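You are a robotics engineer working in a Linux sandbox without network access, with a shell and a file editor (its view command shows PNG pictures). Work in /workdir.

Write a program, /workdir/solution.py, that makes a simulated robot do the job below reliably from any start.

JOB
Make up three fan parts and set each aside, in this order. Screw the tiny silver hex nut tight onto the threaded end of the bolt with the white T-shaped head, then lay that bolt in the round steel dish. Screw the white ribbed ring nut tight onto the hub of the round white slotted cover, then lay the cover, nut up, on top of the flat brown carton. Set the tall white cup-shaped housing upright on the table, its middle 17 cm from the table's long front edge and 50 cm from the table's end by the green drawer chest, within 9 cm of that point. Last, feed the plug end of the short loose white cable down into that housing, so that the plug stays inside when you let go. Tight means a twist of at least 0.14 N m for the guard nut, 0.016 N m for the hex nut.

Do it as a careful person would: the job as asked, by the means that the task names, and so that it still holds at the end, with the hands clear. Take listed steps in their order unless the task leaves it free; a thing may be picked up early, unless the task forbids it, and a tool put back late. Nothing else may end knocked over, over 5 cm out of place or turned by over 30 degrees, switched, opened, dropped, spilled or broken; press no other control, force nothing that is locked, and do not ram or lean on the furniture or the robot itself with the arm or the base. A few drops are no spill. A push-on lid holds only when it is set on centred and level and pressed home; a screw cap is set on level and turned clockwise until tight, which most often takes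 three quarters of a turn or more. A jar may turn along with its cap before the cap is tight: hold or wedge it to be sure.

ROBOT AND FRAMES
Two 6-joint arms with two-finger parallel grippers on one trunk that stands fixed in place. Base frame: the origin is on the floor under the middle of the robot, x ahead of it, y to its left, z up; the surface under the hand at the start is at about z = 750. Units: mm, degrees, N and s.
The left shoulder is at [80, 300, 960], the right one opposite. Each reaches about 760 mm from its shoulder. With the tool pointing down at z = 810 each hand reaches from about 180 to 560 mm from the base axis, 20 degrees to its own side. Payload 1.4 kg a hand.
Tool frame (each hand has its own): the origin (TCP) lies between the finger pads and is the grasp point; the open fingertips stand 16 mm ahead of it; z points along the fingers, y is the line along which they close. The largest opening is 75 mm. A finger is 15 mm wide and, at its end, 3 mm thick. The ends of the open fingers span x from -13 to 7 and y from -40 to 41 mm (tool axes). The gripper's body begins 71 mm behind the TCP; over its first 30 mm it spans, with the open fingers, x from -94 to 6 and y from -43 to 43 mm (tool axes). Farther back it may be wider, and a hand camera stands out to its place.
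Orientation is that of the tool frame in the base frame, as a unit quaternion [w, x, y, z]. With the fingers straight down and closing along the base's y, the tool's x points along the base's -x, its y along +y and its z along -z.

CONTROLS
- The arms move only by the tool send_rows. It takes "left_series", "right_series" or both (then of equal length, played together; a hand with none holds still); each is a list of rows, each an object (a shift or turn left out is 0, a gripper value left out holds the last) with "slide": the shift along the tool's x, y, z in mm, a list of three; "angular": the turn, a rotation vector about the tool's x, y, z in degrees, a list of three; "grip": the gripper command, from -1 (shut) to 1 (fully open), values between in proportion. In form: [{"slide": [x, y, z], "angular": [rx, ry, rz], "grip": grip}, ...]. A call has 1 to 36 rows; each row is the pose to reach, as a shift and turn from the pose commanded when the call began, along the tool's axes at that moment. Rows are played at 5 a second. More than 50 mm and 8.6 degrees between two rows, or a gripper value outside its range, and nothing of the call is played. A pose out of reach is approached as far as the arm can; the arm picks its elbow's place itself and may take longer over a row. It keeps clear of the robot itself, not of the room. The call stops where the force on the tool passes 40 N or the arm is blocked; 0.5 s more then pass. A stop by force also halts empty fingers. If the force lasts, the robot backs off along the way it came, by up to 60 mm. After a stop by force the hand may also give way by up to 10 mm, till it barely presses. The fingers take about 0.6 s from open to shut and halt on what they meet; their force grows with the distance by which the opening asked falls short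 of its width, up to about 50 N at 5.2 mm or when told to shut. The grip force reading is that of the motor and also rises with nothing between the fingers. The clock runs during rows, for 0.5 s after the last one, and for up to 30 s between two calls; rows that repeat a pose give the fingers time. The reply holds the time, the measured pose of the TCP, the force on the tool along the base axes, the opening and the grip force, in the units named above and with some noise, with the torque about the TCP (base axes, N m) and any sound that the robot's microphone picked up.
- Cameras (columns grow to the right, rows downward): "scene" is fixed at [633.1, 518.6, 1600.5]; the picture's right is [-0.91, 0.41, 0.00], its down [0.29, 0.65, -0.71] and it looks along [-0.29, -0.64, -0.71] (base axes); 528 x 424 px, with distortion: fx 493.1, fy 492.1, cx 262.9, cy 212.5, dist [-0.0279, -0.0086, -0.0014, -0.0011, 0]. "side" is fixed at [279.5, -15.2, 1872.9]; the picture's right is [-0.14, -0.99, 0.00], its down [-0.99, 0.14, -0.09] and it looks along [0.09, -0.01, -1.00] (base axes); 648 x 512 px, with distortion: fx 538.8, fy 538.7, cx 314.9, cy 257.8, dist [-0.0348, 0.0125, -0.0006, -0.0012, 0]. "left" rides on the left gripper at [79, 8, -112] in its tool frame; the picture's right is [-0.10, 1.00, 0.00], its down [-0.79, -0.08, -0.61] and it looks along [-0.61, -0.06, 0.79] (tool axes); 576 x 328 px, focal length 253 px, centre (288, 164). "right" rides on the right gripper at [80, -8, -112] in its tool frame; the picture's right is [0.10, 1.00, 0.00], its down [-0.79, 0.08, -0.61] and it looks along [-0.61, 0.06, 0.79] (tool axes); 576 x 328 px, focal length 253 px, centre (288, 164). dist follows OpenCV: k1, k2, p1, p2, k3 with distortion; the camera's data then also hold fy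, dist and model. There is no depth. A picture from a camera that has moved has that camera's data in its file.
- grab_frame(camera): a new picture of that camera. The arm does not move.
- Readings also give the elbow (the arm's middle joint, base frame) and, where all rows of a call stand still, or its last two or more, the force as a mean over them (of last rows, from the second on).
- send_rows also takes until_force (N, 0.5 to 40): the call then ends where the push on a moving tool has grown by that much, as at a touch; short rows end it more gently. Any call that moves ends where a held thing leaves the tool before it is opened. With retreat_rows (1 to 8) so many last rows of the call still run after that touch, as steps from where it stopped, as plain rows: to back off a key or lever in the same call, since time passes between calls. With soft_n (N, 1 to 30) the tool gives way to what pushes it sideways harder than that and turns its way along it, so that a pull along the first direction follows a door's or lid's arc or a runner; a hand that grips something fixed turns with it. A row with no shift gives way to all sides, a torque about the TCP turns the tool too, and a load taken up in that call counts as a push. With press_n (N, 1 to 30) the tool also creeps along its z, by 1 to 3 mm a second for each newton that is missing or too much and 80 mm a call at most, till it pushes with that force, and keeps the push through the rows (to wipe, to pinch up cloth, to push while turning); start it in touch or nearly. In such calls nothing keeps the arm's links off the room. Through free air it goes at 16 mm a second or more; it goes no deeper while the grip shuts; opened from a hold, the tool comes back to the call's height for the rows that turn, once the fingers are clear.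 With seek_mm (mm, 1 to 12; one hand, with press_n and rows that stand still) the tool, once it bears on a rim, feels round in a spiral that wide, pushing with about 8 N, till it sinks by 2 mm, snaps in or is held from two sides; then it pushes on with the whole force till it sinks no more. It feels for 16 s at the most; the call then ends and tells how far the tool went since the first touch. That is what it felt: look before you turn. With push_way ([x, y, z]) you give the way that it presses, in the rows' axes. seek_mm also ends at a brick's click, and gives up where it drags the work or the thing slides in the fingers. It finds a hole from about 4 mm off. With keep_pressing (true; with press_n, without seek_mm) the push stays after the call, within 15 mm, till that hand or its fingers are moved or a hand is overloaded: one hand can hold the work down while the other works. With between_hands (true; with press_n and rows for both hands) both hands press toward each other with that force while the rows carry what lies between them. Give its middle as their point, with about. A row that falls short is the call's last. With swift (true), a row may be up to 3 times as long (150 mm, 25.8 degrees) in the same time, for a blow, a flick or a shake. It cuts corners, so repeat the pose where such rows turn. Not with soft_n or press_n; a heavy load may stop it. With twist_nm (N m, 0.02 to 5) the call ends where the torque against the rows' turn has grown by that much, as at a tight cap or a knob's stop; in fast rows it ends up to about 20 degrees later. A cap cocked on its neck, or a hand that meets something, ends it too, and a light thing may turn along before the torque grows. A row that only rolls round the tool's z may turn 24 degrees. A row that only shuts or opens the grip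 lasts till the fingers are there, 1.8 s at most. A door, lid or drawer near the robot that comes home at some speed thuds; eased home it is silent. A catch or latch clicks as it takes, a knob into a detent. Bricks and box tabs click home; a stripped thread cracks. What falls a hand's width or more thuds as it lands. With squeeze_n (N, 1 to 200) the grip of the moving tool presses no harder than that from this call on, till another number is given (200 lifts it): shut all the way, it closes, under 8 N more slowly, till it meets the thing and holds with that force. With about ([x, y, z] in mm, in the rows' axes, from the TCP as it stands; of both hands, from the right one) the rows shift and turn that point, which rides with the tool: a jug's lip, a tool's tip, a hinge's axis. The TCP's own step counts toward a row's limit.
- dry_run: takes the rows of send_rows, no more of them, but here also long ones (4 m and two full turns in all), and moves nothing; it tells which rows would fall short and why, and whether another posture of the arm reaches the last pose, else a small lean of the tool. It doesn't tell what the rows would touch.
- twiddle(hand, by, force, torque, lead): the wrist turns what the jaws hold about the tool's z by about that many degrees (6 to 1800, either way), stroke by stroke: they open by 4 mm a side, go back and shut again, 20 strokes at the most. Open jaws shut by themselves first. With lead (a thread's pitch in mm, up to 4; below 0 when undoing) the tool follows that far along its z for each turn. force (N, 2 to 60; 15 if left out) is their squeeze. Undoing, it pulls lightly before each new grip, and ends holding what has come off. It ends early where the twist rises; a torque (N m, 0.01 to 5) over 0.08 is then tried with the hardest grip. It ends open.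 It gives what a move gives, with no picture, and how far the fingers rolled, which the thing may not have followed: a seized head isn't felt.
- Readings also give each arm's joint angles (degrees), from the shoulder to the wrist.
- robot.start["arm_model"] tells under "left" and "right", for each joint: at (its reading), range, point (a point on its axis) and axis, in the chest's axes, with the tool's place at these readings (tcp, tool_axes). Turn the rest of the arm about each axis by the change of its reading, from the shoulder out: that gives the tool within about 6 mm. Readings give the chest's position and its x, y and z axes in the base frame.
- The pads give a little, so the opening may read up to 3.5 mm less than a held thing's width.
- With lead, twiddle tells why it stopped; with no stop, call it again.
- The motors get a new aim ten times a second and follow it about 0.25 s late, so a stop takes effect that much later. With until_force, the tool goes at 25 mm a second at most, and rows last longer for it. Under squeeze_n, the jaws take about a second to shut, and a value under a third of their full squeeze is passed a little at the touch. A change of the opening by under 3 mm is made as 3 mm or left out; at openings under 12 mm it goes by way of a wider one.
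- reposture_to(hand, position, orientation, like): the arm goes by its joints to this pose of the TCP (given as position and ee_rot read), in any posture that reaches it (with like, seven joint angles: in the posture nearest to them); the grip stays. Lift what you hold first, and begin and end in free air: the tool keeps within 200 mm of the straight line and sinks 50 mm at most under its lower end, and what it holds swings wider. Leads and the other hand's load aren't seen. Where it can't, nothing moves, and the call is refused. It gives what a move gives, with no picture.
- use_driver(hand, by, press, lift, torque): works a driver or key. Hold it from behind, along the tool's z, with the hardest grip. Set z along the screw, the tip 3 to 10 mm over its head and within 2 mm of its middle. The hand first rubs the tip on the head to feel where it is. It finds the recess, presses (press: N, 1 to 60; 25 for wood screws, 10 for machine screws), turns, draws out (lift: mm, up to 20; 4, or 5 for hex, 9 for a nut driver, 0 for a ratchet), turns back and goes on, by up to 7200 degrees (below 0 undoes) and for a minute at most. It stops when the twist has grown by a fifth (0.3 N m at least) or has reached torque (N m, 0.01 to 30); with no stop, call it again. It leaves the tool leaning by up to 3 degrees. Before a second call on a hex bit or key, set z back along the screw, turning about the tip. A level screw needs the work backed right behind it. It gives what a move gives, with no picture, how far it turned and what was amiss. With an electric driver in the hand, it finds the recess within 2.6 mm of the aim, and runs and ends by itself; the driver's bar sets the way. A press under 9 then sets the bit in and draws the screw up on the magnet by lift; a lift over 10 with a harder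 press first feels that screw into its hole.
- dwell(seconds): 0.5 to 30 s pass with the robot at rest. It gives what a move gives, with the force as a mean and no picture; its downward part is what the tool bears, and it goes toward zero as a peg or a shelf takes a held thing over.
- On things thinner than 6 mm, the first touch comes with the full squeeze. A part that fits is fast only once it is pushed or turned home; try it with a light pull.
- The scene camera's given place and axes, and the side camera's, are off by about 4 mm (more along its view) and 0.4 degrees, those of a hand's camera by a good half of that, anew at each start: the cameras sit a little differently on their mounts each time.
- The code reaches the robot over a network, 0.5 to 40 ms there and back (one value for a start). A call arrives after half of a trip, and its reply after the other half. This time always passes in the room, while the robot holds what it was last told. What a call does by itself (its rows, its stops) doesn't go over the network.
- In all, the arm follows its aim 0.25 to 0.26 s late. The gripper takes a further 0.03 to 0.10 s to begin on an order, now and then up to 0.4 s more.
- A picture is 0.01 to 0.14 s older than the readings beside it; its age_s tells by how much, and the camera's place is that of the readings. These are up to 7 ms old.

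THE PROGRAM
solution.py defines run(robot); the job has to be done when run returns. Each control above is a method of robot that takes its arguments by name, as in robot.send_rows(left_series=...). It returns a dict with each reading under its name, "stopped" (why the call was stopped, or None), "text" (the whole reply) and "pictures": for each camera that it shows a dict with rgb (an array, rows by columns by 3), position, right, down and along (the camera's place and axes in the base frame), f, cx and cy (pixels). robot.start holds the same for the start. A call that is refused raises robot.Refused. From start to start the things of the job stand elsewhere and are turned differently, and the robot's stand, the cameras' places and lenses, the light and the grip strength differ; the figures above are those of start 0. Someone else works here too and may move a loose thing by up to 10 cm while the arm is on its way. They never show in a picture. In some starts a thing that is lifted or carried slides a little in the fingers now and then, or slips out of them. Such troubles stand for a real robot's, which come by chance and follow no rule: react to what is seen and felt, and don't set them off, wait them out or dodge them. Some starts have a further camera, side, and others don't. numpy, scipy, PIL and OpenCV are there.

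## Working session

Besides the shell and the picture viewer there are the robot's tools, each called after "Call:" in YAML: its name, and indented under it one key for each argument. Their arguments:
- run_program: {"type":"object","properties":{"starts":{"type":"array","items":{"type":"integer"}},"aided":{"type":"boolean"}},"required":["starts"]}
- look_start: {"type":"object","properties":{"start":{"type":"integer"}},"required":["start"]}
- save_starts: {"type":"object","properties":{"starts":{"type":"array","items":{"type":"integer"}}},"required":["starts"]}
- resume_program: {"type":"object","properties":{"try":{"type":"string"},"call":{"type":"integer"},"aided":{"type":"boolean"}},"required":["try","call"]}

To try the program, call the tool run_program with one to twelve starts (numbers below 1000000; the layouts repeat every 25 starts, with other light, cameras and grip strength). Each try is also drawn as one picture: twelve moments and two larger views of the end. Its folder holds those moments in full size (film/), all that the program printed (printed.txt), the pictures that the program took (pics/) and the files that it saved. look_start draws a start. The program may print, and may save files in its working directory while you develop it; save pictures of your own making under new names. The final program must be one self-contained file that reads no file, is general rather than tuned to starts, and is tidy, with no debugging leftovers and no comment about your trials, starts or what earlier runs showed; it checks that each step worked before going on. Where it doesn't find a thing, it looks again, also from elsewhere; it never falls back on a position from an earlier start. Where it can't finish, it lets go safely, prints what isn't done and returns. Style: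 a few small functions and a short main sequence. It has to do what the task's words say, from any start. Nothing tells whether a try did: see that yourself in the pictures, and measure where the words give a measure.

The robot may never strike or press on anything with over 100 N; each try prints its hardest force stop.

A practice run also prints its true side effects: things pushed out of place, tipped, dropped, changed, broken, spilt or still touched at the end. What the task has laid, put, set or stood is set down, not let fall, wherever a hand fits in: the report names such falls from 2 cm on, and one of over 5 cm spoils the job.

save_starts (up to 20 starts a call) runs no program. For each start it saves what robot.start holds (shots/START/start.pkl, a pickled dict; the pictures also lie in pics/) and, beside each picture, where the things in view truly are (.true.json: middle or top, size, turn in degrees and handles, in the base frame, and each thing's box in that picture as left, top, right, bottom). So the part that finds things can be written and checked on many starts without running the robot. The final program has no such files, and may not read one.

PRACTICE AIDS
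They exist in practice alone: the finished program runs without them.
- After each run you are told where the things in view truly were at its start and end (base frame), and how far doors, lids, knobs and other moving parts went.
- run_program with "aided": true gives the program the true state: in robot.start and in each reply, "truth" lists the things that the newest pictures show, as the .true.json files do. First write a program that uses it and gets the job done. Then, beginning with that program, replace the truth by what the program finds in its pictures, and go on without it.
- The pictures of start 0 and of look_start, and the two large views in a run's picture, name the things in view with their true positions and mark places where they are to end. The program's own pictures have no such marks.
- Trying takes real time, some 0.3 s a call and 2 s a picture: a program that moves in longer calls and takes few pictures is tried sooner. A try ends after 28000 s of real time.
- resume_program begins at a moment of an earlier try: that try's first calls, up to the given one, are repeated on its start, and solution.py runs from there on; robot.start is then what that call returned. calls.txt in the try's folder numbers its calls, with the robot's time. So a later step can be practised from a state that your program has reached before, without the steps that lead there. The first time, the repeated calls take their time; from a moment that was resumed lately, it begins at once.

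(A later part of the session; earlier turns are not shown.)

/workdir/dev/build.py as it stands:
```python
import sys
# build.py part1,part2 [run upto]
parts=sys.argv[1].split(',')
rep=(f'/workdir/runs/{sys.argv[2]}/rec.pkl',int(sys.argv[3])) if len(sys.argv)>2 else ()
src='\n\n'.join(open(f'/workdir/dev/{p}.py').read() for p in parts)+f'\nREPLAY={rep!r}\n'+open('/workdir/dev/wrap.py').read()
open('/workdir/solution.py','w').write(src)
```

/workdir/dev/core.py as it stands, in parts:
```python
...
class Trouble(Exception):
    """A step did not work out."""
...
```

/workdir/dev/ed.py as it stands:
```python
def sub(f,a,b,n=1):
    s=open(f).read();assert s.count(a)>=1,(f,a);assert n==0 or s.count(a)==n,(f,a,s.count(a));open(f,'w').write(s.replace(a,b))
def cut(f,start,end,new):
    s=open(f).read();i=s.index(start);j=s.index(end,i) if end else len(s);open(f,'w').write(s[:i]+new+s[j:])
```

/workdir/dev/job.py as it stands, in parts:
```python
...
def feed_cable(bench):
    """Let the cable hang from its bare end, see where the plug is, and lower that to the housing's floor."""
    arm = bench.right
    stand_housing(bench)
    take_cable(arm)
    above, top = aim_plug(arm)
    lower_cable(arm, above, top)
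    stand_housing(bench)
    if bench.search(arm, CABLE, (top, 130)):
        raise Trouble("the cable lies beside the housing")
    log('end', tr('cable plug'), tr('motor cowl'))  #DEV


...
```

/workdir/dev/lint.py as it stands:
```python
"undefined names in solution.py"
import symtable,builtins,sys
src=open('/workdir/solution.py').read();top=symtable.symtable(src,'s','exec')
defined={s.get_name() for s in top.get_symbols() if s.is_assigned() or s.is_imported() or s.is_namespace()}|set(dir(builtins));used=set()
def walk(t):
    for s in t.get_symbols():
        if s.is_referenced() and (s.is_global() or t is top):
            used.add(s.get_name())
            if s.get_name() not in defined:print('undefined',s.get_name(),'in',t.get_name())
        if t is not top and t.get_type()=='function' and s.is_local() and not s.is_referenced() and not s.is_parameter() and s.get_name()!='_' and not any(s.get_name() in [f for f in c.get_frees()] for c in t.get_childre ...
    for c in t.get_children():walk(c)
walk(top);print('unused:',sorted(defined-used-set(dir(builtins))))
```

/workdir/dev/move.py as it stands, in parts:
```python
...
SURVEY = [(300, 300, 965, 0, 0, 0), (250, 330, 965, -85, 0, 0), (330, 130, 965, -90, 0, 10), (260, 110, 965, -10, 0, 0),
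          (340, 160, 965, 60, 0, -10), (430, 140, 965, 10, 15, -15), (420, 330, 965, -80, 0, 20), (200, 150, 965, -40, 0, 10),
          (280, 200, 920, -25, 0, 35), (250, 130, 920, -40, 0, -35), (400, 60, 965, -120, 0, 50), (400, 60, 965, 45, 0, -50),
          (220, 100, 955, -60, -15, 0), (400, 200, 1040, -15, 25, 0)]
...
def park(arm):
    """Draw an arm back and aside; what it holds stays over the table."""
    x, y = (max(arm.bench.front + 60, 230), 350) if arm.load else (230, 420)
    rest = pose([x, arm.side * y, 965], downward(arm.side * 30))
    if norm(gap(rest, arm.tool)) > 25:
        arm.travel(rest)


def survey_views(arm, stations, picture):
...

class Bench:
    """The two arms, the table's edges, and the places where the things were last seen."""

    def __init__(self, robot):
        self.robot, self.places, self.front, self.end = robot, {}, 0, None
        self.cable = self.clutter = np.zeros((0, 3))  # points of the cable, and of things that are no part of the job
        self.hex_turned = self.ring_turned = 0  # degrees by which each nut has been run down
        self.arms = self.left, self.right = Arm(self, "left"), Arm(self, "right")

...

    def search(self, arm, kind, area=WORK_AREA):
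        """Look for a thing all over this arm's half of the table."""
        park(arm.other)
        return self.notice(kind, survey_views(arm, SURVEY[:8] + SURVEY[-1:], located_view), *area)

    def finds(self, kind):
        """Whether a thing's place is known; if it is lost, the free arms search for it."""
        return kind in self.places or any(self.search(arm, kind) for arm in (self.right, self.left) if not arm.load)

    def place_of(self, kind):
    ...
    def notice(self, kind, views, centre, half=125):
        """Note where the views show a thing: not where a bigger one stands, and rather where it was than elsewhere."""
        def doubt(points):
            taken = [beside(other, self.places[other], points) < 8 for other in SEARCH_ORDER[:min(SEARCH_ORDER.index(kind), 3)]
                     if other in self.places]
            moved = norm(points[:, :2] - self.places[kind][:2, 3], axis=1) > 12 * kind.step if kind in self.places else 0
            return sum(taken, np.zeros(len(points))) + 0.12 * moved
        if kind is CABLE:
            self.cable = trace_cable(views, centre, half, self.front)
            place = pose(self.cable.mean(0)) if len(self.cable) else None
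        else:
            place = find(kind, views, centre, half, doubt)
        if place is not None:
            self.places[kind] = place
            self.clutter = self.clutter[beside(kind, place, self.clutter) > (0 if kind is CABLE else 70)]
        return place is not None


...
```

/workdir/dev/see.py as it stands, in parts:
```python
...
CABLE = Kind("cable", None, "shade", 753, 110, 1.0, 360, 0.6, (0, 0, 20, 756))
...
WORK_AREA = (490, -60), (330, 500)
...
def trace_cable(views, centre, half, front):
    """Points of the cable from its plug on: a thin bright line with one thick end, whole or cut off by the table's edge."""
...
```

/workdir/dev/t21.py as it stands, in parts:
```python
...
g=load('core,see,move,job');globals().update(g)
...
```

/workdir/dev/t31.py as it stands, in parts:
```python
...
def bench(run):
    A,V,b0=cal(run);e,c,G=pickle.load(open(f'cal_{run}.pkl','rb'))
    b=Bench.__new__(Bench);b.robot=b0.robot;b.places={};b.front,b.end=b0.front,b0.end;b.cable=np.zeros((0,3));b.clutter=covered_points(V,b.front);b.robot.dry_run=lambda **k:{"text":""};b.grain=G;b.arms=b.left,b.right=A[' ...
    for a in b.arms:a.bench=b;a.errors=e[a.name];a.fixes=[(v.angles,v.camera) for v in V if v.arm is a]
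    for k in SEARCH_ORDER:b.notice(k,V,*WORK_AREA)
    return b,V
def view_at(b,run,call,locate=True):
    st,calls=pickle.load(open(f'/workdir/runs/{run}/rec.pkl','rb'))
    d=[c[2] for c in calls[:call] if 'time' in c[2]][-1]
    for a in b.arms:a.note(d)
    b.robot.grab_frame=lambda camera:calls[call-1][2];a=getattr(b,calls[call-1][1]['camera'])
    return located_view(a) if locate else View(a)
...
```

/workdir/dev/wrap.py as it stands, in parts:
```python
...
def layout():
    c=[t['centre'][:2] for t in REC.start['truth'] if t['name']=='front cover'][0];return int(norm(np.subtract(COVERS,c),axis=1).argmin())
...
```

View /workdir/v/a.png

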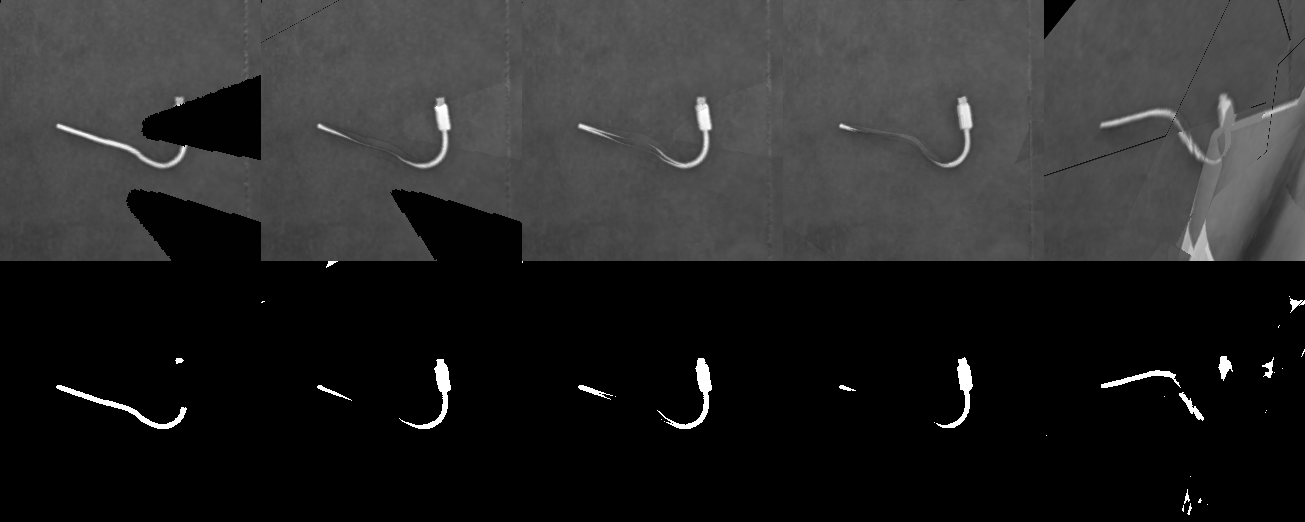

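```bash
cd /workdir/dev; cat > e_15.py <<'EOF'
from ed import *
sub('move.py','''            self.cable = trace_cable(views, centre, half, self.front)
''','''            for group in [views] + [[view] for view in views if len(views) > 1]:  # where it arches, merged views lose it
                self.cable = trace_cable(group, centre, half, self.front)
                if len(self.cable):
                    break
''')
sub('move.py','''    def search(self, arm, kind, area=WORK_AREA):
        """Look for a thing all over this arm's half of the table."""
        park(arm.other)
        return self.notice(kind, survey_views(arm, SURVEY[:8] + SURVEY[-1:], located_view), *area)

''','')
sub('move.py','''        return kind in self.places or any(self.search(arm, kind) for arm in (self.right, self.left) if not arm.load)
''','''        arms = [arm for arm in (self.right, self.left) if not arm.load]
        return kind in self.places or any(self.notice(kind, search_views(arm), *WORK_AREA) for arm in arms)
''')
sub('move.py','''class Bench:''','''def search_views(arm):
    """Pictures of this arm's half of the table."""
    park(arm.other)
    return survey_views(arm, SURVEY[:8] + SURVEY[-1:], located_view)


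class Bench:''')
sub('job.py','if bench.search(arm, CABLE, (top, 130)):','if len(trace_cable(search_views(arm), top, 130, bench.front)):')
EOF
python3 e_15.py; cat > x5.py <<'EOF'
# rehearsal: the hanging cable has to be laid down once
_aim=aim_plug;ONCE=[]
def aim_plug(arm):
    r=_aim(arm)
    if layout() in (2,6,9,16) and not ONCE:
        ONCE.append(1);raise Trouble('rehearsed: lay the cable down')
    return r
EOF
python3 build.py core,see,move,job,x5; python3 lint.py; cat > t54.py <<'EOF'
from t31 import *
g['log']=lambda *a:a[0]=='line' and print('   ',*a)
run='035_start152';b,V=bench(run);print(len(b.cable))
vs=[view_at(b,run,n) for n in (598,600,603,605,607,609,611,613,615,617,619,621)]
for S in (vs[:2],vs[3:]):print(b.notice(CABLE,S,np.array([390,-250])),len(b.cable))
b,V=bench('031_start127');print(len(b.cable))
EOF
python3 t54.py
```

```text
unused local grip in play
unused local errors in cameras
unused local along in centre_line
unused local farthest in plug_over
unused local k in call
unused: ['os', 'time', 'zlib']
    line 41 [ 451.78 -271.68  753.  ] [ 306.   -268.57  753.  ] 13.1 [4.92 5.08]
41
    line 40 [ 440.3  -281.41  753.  ] [ 316.07 -254.64  753.  ] 12.2 [5.46 5.6 ]
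True 40
    line 40 [ 439.04 -280.19  753.  ] [ 316.07 -254.64  753.  ] 11.3 [5.23 5.46]
True 40
    line 41 [ 450.75 -271.89  753.  ] [ 305.   -268.64  753.  ] 12.8 [5.14 5.3 ]
41
```

Call:
run_program:
  starts: [177,181,184,166,167,168,185,170]
  aided: true

```text
start 177: the program ran to its end; ended at 1209 s after 548 calls; force stops 0; side effects: none; picture: runs/036_start177/film.png
truly, at the start (base frame, mm): wing bolt middle [360.0, 41.0, 755.0], turned 0.0 degrees; steel screw dish top [620.0, 0.0, 751.0], turned -90.0 degrees; front cover middle [346.0, -174.0, 765.0], turned -155.0 degrees; flat carton middle [400.0, 190.0, 775.0], turned 0.0 degrees; motor cowl middle [596.0, -222.0, 831.0], turned -150.0 degrees; table's front leaf top [360.0, -30.0, 750.0], turned -90.0 degrees; cable plug middle [455.0, -260.0, 753.0], turned 102.0 degrees; white cable middle [387.0, -238.0, 754.0]; pliers middle [351.0, 362.0, 758.0], turned 0.0 degrees; insulating tape middle [540.0, 310.0, 759.0], turned -90.0 degrees; crank wheel middle [359.0, -532.0, 785.0], turned to 0.0 degrees (shut 0.0, open 360.0); hex nut middle [360.0, -70.0, 753.0], turned -90.0 degrees; paint brush middle [610.0, 405.0, 757.0], turned 7.0 degrees; guard nut middle [440.0, -50.0, 757.0], turned -90.0 degrees; fan motor middle [363.0, -573.0, 789.0], turned -90.0 degrees; white motor lead middle [330.0, -604.0, 762.0]
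truly, at the end (base frame, mm): wing bolt middle [615.0, -3.0, 758.0], turned 62.0 degrees; steel screw dish top [620.0, 0.0, 751.0], turned -90.0 degrees; front cover middle [387.0, 193.0, 815.0], turned 127.0 degrees; flat carton middle [400.0, 190.0, 775.0], turned 0.0 degrees; motor cowl middle [408.0, -57.0, 831.0], turned -140.0 degrees; table's front leaf top [360.0, -30.0, 750.0], turned -90.0 degrees; cable plug middle [390.0, -22.0, 766.0], turned -132.0 degrees; crank wheel middle [359.0, -532.0, 785.0], turned to 0.0 degrees (shut 0.0, open 360.0); pliers middle [351.0, 362.0, 758.0], turned 0.0 degrees; fan motor middle [363.0, -573.0, 789.0], turned -90.0 degrees; white motor lead middle [330.0, -604.0, 762.0]; yellow motor lead middle [328.0, -603.0, 758.0]; red motor lead middle [338.0, -606.0, 758.0]; blue motor lead middle [330.0, -609.0, 754.0]; guard nut middle [390.0, 189.0, 828.0], turned -116.0 degrees; motor shaft middle [400.0, -684.0, 789.0], turned to -0.1 degrees (shut 0.0, open 360.0)
truly, parts that move: crank wheel turns from 0 (shut) to 360 (open) degrees: 0 at the start, 0 to 0 on the way, 0 at the end; motor shaft turns from 0 (shut) to 360 (open) degrees: -0.1 at the start, -0.1 to -0.1 on the way, -0.1 at the end
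feed_cable: rehearsed: lay the cable down
feed_cable: the plug is not to be seen below the hand
The job is done.

start 181: the program ran to its end; ended at 1248 s after 561 calls; force stops 0; side effects: none; picture: runs/036_start181/film.png
truly, at the start (base frame, mm): wing bolt middle [460.0, -9.0, 755.0], turned 0.0 degrees; steel screw dish top [705.0, -108.0, 751.0], turned -91.0 degrees; front cover middle [485.0, -273.0, 765.0], turned -7.0 degrees; flat carton middle [500.0, 140.0, 775.0], turned 0.0 degrees; motor cowl middle [696.0, -272.0, 831.0], turned -150.0 degrees; table's front leaf top [460.0, -80.0, 750.0], turned -90.0 degrees; cable plug middle [407.0, -502.0, 753.0], turned 147.0 degrees; pliers middle [451.0, 312.0, 758.0], turned 0.0 degrees; white cable middle [320.0, -459.0, 743.0]; hex nut middle [460.0, -120.0, 753.0], turned -90.0 degrees; insulating tape middle [640.0, 260.0, 759.0], turned -90.0 degrees; guard nut middle [540.0, -100.0, 757.0], turned -90.0 degrees; crank wheel middle [459.0, -582.0, 785.0], turned to 0.0 degrees (shut 0.0, open 360.0); paint brush middle [710.0, 355.0, 757.0], turned 7.0 degrees; fan motor middle [463.0, -623.0, 789.0], turned -90.0 degrees; steel screw dish middle [705.0, -108.0, 760.0], turned -91.0 degrees
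truly, at the end (base frame, mm): wing bolt middle [711.0, -105.0, 758.0], turned 103.0 degrees; steel screw dish top [705.0, -108.0, 751.0], turned -91.0 degrees; front cover middle [464.0, 129.0, 813.0], turned -75.0 degrees; flat carton middle [500.0, 140.0, 775.0], turned 0.0 degrees; motor cowl middle [522.0, -125.0, 831.0], turned -130.0 degrees; table's front leaf top [460.0, -80.0, 750.0], turned -90.0 degrees; cable plug middle [519.0, -107.0, 768.0], turned -126.0 degrees; crank wheel middle [459.0, -582.0, 785.0], turned to 0.0 degrees (shut 0.0, open 360.0); pliers middle [451.0, 312.0, 758.0], turned 0.0 degrees; fan motor middle [463.0, -623.0, 789.0], turned -90.0 degrees; white cable middle [486.0, -151.0, 840.0]; guard nut middle [463.0, 134.0, 826.0], turned -95.0 degrees; motor shaft middle [500.0, -734.0, 789.0], turned to -0.1 degrees (shut 0.0, open 360.0)
truly, parts that move: crank wheel turns from 0 (shut) to 360 (open) degrees: 0 at the start, 0 to 0 on the way, 0 at the end; motor shaft turns from 0 (shut) to 360 (open) degrees: -0.1 at the start, -0.1 to -0.1 on the way, -0.1 at the end
feed_cable: rehearsed: lay the cable down
The job is done.

start 184: the program ran to its end; ended at 1366 s after 628 calls; force stops 0; side effects: none; picture: runs/036_start184/film.png
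truly, at the start (base frame, mm): wing bolt middle [360.0, 91.0, 755.0], turned 0.0 degrees; steel screw dish top [620.0, 50.0, 751.0], turned -90.0 degrees; front cover middle [410.0, -181.0, 765.0], turned -1.0 degrees; flat carton middle [400.0, 240.0, 775.0], turned 0.0 degrees; motor cowl middle [596.0, -172.0, 831.0], turned -150.0 degrees; table's front leaf top [360.0, 20.0, 750.0], turned -90.0 degrees; cable plug middle [248.0, -369.0, 753.0], turned 72.0 degrees; pliers middle [351.0, 412.0, 758.0], turned 0.0 degrees; white cable middle [268.0, -273.0, 752.0]; insulating tape middle [540.0, 360.0, 759.0], turned -90.0 degrees; crank wheel middle [359.0, -482.0, 785.0], turned to 0.0 degrees (shut 0.0, open 360.0); fan motor middle [363.0, -523.0, 789.0], turned -90.0 degrees; white motor lead middle [330.0, -554.0, 762.0]; paint brush middle [610.0, 455.0, 757.0], turned 7.0 degrees; hex nut middle [360.0, -20.0, 753.0], turned -90.0 degrees; guard nut middle [440.0, 0.0, 757.0], turned -90.0 degrees
truly, at the end (base frame, mm): wing bolt middle [619.0, 48.0, 758.0], turned 71.0 degrees; steel screw dish top [620.0, 50.0, 751.0], turned -90.0 degrees; front cover middle [402.0, 239.0, 813.0], turned 15.0 degrees; flat carton middle [400.0, 240.0, 775.0], turned 0.0 degrees; motor cowl middle [409.0, -13.0, 831.0], turned -128.0 degrees; table's front leaf top [360.0, 20.0, 750.0], turned -90.0 degrees; cable plug middle [410.0, 12.0, 773.0], turned 18.0 degrees; crank wheel middle [359.0, -482.0, 785.0], turned to 0.0 degrees (shut 0.0, open 360.0); white motor lead middle [330.0, -554.0, 762.0]; pliers middle [351.0, 412.0, 758.0], turned 0.0 degrees; yellow motor lead middle [328.0, -553.0, 758.0]; fan motor middle [363.0, -523.0, 789.0], turned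 -90.0 degrees; blue motor lead middle [330.0, -559.0, 754.0]; guard nut middle [397.0, 238.0, 826.0], turned -60.0 degrees; motor shaft middle [400.0, -634.0, 789.0], turned to -0.1 degrees (shut 0.0, open 360.0); insulating tape middle [540.0, 360.0, 759.0], turned -90.0 degrees
truly, parts that move: crank wheel turns from 0 (shut) to 360 (open) degrees: 0 at the start, 0 to 0 on the way, 0 at the end; motor shaft turns from 0 (shut) to 360 (open) degrees: -0.1 at the start, -0.1 to -0.1 on the way, -0.1 at the end
feed_cable: rehearsed: lay the cable down
feed_cable: the plug is not to be seen below the hand
feed_cable: the plug is not to be seen below the hand
feed_cable: the fingers missed the cable
The job is done.

start 166: the program ran to its end; ended at 1176 s after 519 calls; force stops 0; side effects: none; picture: runs/036_start166/film.png
truly, at the start (base frame, mm): wing bolt middle [410.0, 141.0, 755.0], turned 0.0 degrees; steel screw dish top [670.0, 100.0, 751.0], turned -90.0 degrees; front cover middle [387.0, -105.0, 765.0], turned 59.0 degrees; flat carton middle [450.0, 290.0, 775.0], turned 0.0 degrees; motor cowl middle [646.0, -122.0, 831.0], turned -150.0 degrees; table's front leaf top [410.0, 70.0, 750.0], turned -90.0 degrees; cable plug middle [443.0, -277.0, 753.0], turned 27.0 degrees; crank wheel middle [409.0, -432.0, 785.0], turned to 0.0 degrees (shut 0.0, open 360.0); pliers middle [401.0, 462.0, 758.0], turned 0.0 degrees; white cable middle [525.0, -222.0, 752.0]; fan motor middle [413.0, -473.0, 789.0], turned -90.0 degrees; white motor lead middle [380.0, -504.0, 762.0]; yellow motor lead middle [378.0, -503.0, 758.0]; red motor lead middle [388.0, -506.0, 758.0]; blue motor lead middle [380.0, -509.0, 754.0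]; insulating tape middle [590.0, 410.0, 759.0], turned -90.0 degrees
truly, at the end (base frame, mm): wing bolt middle [664.0, 99.0, 758.0], turned 74.0 degrees; steel screw dish top [670.0, 100.0, 751.0], turned -90.0 degrees; front cover middle [444.0, 287.0, 813.0], turned 12.0 degrees; flat carton middle [450.0, 290.0, 775.0], turned 0.0 degrees; motor cowl middle [460.0, 39.0, 831.0], turned -132.0 degrees; table's front leaf top [410.0, 70.0, 750.0], turned -90.0 degrees; cable plug middle [459.0, 64.0, 775.0], turned -25.0 degrees; crank wheel middle [409.0, -432.0, 785.0], turned to 0.0 degrees (shut 0.0, open 360.0); white motor lead middle [380.0, -504.0, 762.0]; yellow motor lead middle [378.0, -503.0, 758.0]; fan motor middle [413.0, -473.0, 789.0], turned -90.0 degrees; pliers middle [401.0, 462.0, 758.0], turned 0.0 degrees; guard nut middle [439.0, 287.0, 826.0], turned -168.0 degrees; motor shaft middle [450.0, -584.0, 789.0], turned to -0.1 degrees (shut 0.0, open 360.0); insulating tape middle [590.0, 410.0, 759.0], turned -90.0 degrees
truly, parts that move: crank wheel turns from 0 (shut) to 360 (open) degrees: 0 at the start, 0 to 0 on the way, 0 at the end; motor shaft turns from 0 (shut) to 360 (open) degrees: -0.1 at the start, -0.1 to -0.1 on the way, -0.1 at the end
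feed_cable: rehearsed: lay the cable down
The job is done.

start 167: the program ran to its end; ended at 1062 s after 500 calls; force stops 0; side effects: none; picture: runs/036_start167/film.png
truly, at the start (base frame, mm): wing bolt middle [310.0, 91.0, 755.0], turned 0.0 degrees; steel screw dish top [570.0, 50.0, 751.0], turned -90.0 degrees; front cover middle [289.0, -118.0, 765.0], turned 180.0 degrees; flat carton middle [350.0, 240.0, 775.0], turned 0.0 degrees; motor cowl middle [546.0, -172.0, 831.0], turned -150.0 degrees; table's front leaf top [310.0, 20.0, 750.0], turned -90.0 degrees; cable plug middle [380.0, -348.0, 753.0], turned -133.0 degrees; insulating tape middle [490.0, 360.0, 759.0], turned -90.0 degrees; white cable middle [322.0, -428.0, 752.0]; pliers middle [301.0, 412.0, 758.0], turned 0.0 degrees; crank wheel middle [309.0, -482.0, 785.0], turned to 0.0 degrees (shut 0.0, open 360.0); fan motor middle [313.0, -523.0, 789.0], turned -90.0 degrees; paint brush middle [560.0, 455.0, 757.0], turned 7.0 degrees; yellow motor lead middle [278.0, -553.0, 758.0]; black wire middle [608.0, -504.0, 753.0]; hex nut middle [310.0, -20.0, 753.0], turned -90.0 degrees
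truly, at the end (base frame, mm): wing bolt middle [565.0, 51.0, 758.0], turned 63.0 degrees; steel screw dish top [570.0, 50.0, 751.0], turned -90.0 degrees; front cover middle [338.0, 244.0, 815.0], turned 119.0 degrees; flat carton middle [350.0, 240.0, 775.0], turned 0.0 degrees; motor cowl middle [360.0, -8.0, 831.0], turned -120.0 degrees; table's front leaf top [310.0, 20.0, 750.0], turned -90.0 degrees; cable plug middle [363.0, 19.0, 773.0], turned 5.0 degrees; crank wheel middle [309.0, -482.0, 785.0], turned to 0.0 degrees (shut 0.0, open 360.0); pliers middle [301.0, 412.0, 758.0], turned 0.0 degrees; fan motor middle [313.0, -523.0, 789.0], turned -90.0 degrees; white motor lead middle [280.0, -554.0, 762.0]; yellow motor lead middle [278.0, -553.0, 758.0]; red motor lead middle [288.0, -555.0, 758.0]; blue motor lead middle [280.0, -558.0, 754.0]; guard nut middle [340.0, 240.0, 828.0], turned -98.0 degrees; motor shaft middle [350.0, -634.0, 789.0], turned to -0.1 degrees (shut 0.0, open 360.0)
truly, parts that move: crank wheel turns from 0 (shut) to 360 (open) degrees: 0 at the start, 0 to 0 on the way, 0 at the end; motor shaft turns from 0 (shut) to 360 (open) degrees: -0.1 at the start, -0.1 to -0.1 on the way, -0.1 at the end
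The job is done.

start 168: the program ran to its end; ended at 1123 s after 501 calls; force stops 0; side effects: none; picture: runs/036_start168/film.png
truly, at the start (base frame, mm): wing bolt middle [360.0, 91.0, 755.0], turned 0.0 degrees; steel screw dish top [636.0, -10.0, 751.0], turned 179.0 degrees; front cover middle [356.0, -192.0, 765.0], turned -98.0 degrees; flat carton middle [400.0, 240.0, 775.0], turned 0.0 degrees; motor cowl middle [596.0, -172.0, 831.0], turned -150.0 degrees; table's front leaf top [360.0, 20.0, 750.0], turned -90.0 degrees; cable plug middle [470.0, -288.0, 753.0], turned -94.0 degrees; white cable middle [474.0, -386.0, 752.0]; pliers middle [351.0, 412.0, 758.0], turned 0.0 degrees; insulating tape middle [540.0, 360.0, 759.0], turned -90.0 degrees; crank wheel middle [359.0, -482.0, 785.0], turned to 0.0 degrees (shut 0.0, open 360.0); fan motor middle [363.0, -523.0, 789.0], turned -90.0 degrees; white motor lead middle [330.0, -554.0, 762.0]; yellow motor lead middle [328.0, -553.0, 758.0]; paint brush middle [610.0, 455.0, 757.0], turned 7.0 degrees; hex nut middle [360.0, -20.0, 753.0], turned -90.0 degrees
truly, at the end (base frame, mm): wing bolt middle [634.0, -12.0, 758.0], turned 61.0 degrees; steel screw dish top [636.0, -10.0, 751.0], turned 179.0 degrees; front cover middle [391.0, 237.0, 813.0], turned -167.0 degrees; flat carton middle [400.0, 240.0, 775.0], turned 0.0 degrees; motor cowl middle [412.0, -12.0, 831.0], turned -128.0 degrees; table's front leaf top [360.0, 20.0, 750.0], turned -90.0 degrees; cable plug middle [415.0, 13.0, 772.0], turned 2.0 degrees; crank wheel middle [359.0, -482.0, 785.0], turned to 0.0 degrees (shut 0.0, open 360.0); pliers middle [351.0, 412.0, 758.0], turned 0.0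 degrees; white motor lead middle [330.0, -554.0, 762.0]; yellow motor lead middle [328.0, -553.0, 758.0]; fan motor middle [363.0, -523.0, 789.0], turned -90.0 degrees; blue motor lead middle [330.0, -559.0, 754.0]; guard nut middle [396.0, 238.0, 826.0], turned -57.0 degrees; motor shaft middle [400.0, -634.0, 789.0], turned to -0.1 degrees (shut 0.0, open 360.0); insulating tape middle [540.0, 360.0, 759.0], turned -90.0 degrees
truly, parts that move: crank wheel turns from 0 (shut) to 360 (open) degrees: 0 at the start, 0 to 0 on the way, 0 at the end; motor shaft turns from 0 (shut) to 360 (open) degrees: -0.1 at the start, -0.1 to -0.1 on the way, -0.1 at the end
fit_hex_nut: right hand out of reach, approached as far as the arm can: row 1 (row 1: the arm can't take that pose from this posture; short by 0.0 mm and 3.0 degrees)
The job is done.

start 185: the program ran to its end; ended at 1013 s after 465 calls; force stops 0; side effects: none; picture: runs/036_start185/film.png
truly, at the start (base frame, mm): wing bolt middle [360.0, 41.0, 755.0], turned 0.0 degrees; steel screw dish top [620.0, 0.0, 751.0], turned -90.0 degrees; front cover middle [313.0, -215.0, 765.0], turned -103.0 degrees; flat carton middle [400.0, 190.0, 775.0], turned 0.0 degrees; motor cowl middle [596.0, -222.0, 831.0], turned -150.0 degrees; table's front leaf top [360.0, -30.0, 750.0], turned -90.0 degrees; cable plug middle [444.0, -388.0, 753.0], turned 104.0 degrees; white cable middle [410.0, -296.0, 752.0]; pliers middle [351.0, 362.0, 758.0], turned 0.0 degrees; insulating tape middle [540.0, 310.0, 759.0], turned -90.0 degrees; crank wheel middle [359.0, -532.0, 785.0], turned to 0.0 degrees (shut 0.0, open 360.0); hex nut middle [360.0, -70.0, 753.0], turned -90.0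 degrees; paint brush middle [610.0, 405.0, 757.0], turned 7.0 degrees; guard nut middle [440.0, -50.0, 757.0], turned -90.0 degrees; fan motor middle [363.0, -573.0, 789.0], turned -90.0 degrees; swing knob middle [667.0, -489.0, 758.0], turned -113.0 degrees
truly, at the end (base frame, mm): wing bolt middle [617.0, 0.0, 758.0], turned 62.0 degrees; steel screw dish top [620.0, 0.0, 751.0], turned -90.0 degrees; front cover middle [383.0, 188.0, 813.0], turned 169.0 degrees; flat carton middle [400.0, 190.0, 775.0], turned 0.0 degrees; motor cowl middle [411.0, -57.0, 831.0], turned -137.0 degrees; table's front leaf top [360.0, -30.0, 750.0], turned -90.0 degrees; cable plug middle [414.0, -64.0, 771.0], turned -162.0 degrees; pliers middle [351.0, 362.0, 758.0], turned 0.0 degrees; crank wheel middle [359.0, -532.0, 785.0], turned to 0.0 degrees (shut 0.0, open 360.0); white motor lead middle [330.0, -604.0, 762.0]; fan motor middle [363.0, -573.0, 789.0], turned -90.0 degrees; yellow motor lead middle [328.0, -603.0, 758.0]; red motor lead middle [338.0, -606.0, 758.0]; blue motor lead middle [330.0, -609.0, 754.0]; guard nut middle [388.0, 187.0, 826.0], turned -101.0 degrees; motor shaft middle [400.0, -684.0, 789.0], turned to -0.1 degrees (shut 0.0, open 360.0)
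truly, parts that move: crank wheel turns from 0 (shut) to 360 (open) degrees: 0 at the start, 0 to 0 on the way, 0 at the end; motor shaft turns from 0 (shut) to 360 (open) degrees: -0.1 at the start, -0.1 to -0.1 on the way, -0.1 at the end
The job is done.

start 170: the program ran to its end; ended at 1113 s after 493 calls; force stops 0; side effects: none; picture: runs/036_start170/film.png
truly, at the start (base frame, mm): wing bolt middle [360.0, 141.0, 755.0], turned 0.0 degrees; steel screw dish top [620.0, 100.0, 751.0], turned -90.0 degrees; front cover middle [407.0, -111.0, 765.0], turned 83.0 degrees; flat carton middle [400.0, 290.0, 775.0], turned 0.0 degrees; motor cowl middle [596.0, -122.0, 831.0], turned -150.0 degrees; table's front leaf top [360.0, 70.0, 750.0], turned -90.0 degrees; cable plug middle [342.0, -291.0, 753.0], turned 32.0 degrees; white cable middle [419.0, -229.0, 752.0]; crank wheel middle [359.0, -432.0, 785.0], turned to 0.0 degrees (shut 0.0, open 360.0); fan motor middle [363.0, -473.0, 789.0], turned -90.0 degrees; pliers middle [351.0, 462.0, 758.0], turned 0.0 degrees; insulating tape middle [540.0, 410.0, 759.0], turned -90.0 degrees; white motor lead middle [330.0, -504.0, 762.0]; red motor lead middle [338.0, -506.0, 758.0]; yellow motor lead middle [328.0, -503.0, 758.0]; blue motor lead middle [330.0, -509.0, 754.0]
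truly, at the end (base frame, mm): wing bolt middle [616.0, 103.0, 758.0], turned 68.0 degrees; steel screw dish top [620.0, 100.0, 751.0], turned -90.0 degrees; front cover middle [400.0, 287.0, 813.0], turned 5.0 degrees; flat carton middle [400.0, 290.0, 775.0], turned 0.0 degrees; motor cowl middle [408.0, 38.0, 831.0], turned -122.0 degrees; table's front leaf top [360.0, 70.0, 750.0], turned -90.0 degrees; cable plug middle [395.0, 39.0, 772.0], turned -86.0 degrees; crank wheel middle [359.0, -432.0, 785.0], turned to 0.0 degrees (shut 0.0, open 360.0); pliers middle [351.0, 462.0, 758.0], turned 0.0 degrees; white motor lead middle [330.0, -504.0, 762.0]; yellow motor lead middle [328.0, -503.0, 758.0]; guard nut middle [395.0, 287.0, 826.0], turned -107.0 degrees; red motor lead middle [338.0, -506.0, 758.0]; fan motor middle [363.0, -473.0, 789.0], turned -90.0 degrees; blue motor lead middle [330.0, -509.0, 754.0]; motor shaft middle [400.0, -584.0, 789.0], turned to -0.1 degrees (shut 0.0, open 360.0)
truly, parts that move: crank wheel turns from 0 (shut) to 360 (open) degrees: 0 at the start, 0 to 0 on the way, 0 at the end; motor shaft turns from 0 (shut) to 360 (open) degrees: -0.1 at the start, -0.1 to -0.1 on the way, -0.1 at the end
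The job is done.
```

```bash
cd /workdir/dev; ls; wc -l core.py see.py move.py job.py wrap.py
```

```text
an1.py
an2.py
an3.py
an4.py
an5.py
anch.pkl
arm2.py
ba_004_start0.pkl
ba_004_start2.pkl
ba_004_start5.pkl
base0.py
bolt_views.pkl
build.py
cal_007_start0.pkl
cal_007_start19.pkl
cal_007_start3.pkl
cal_007_start34.pkl
cal_007_start6.pkl
cal_007_start7.pkl
cal_021_start0.pkl
cal_021_start10.pkl
cal_021_start23.pkl
cal_021_start5.pkl
cal_023_start12.pkl
cal_023_start2.pkl
cal_024_start0.pkl
cal_024_start5.pkl
cal_024_start7.pkl
cal_024_start9.pkl
cal_025_start10.pkl
cal_025_start14.pkl
cal_025_start19.pkl
cal_025_start3.pkl
cal_025_start9.pkl
cal_027_start22.pkl
cal_027_start3.pkl
cal_027_start6.pkl
cal_027_start7.pkl
cal_027_start9.pkl
cal_028_start101.pkl
cal_028_start108.pkl
cal_028_start111.pkl
cal_028_start113.pkl
cal_028_start116.pkl
cal_028_start122.pkl
cal_029_start101.pkl
cal_029_start111.pkl
cal_029_start117.pkl
cal_029_start120.pkl
cal_029_start122.pkl
cal_029_start124.pkl
cal_030_start107.pkl
cal_030_start119.pkl
cal_030_start121.pkl
cal_031_start127.pkl
cal_031_start134.pkl
cal_032_start128.pkl
cal_032_start131.pkl
cal_032_start133.pkl
cal_032_start138.pkl
cal_035_start152.pkl
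calls.py
calls2.py
core.py
core_old.py
core_v2.py
core_v3.py
core_v4.py
core_v5.py
core_v6.py
e1.py
e2.py
e3.py
e4.py
e5.py
e6.py
e7.py
e8.py
e9.py
e_1.py
e_10.py
e_11.py
e_12.py
e_13.py
e_14.py
e_15.py
e_2.py
e_3.py
e_4.py
e_5.py
e_6.py
e_7.py
e_8.py
e_9.py
ed.py
fake.py
job.py
job_v2.py
job_v3.py
job_v4.py
job_v5.py
job_v6.py
kin.py
lib.py
lint.py
lr.sh
move.py
move_v2.py
move_v3.py
move_v4.py
move_v5.py
move_v6.py
off.py
pics.py
plot.py
see.py
see_old.py
see_v2.py
see_v3.py
see_v4.py
see_v5.py
see_v6.py
t1.py
t10.py
t11.py
t12.py
t13.py
t14.py
t15.py
t16.py
t17.py
t18.py
t19.py
t2.py
t20.py
t21.py
t22.py
t23.py
t24.py
t25.py
t26.py
t27.py
t28.py
t29.py
t3.py
t30.py
t31.py
t32.py
t33.py
t34.py
t35.py
t36.py
t37.py
t38.py
t39.py
t4.py
t40.py
t41.py
t42.py
t43.py
t44.py
t45.py
t46.py
t47.py
t48.py
t49.py
t5.py
t50.py
t51.py
t52.py
t53.py
t54.py
t6.py
t7.py
t8.py
t9.py
wrap.py
x1.py
x2.py
x3.py
x4.py
x5.py
  512 core.py
  227 see.py
  331 move.py
  575 job.py
   45 wrap.py
 1690 total
```

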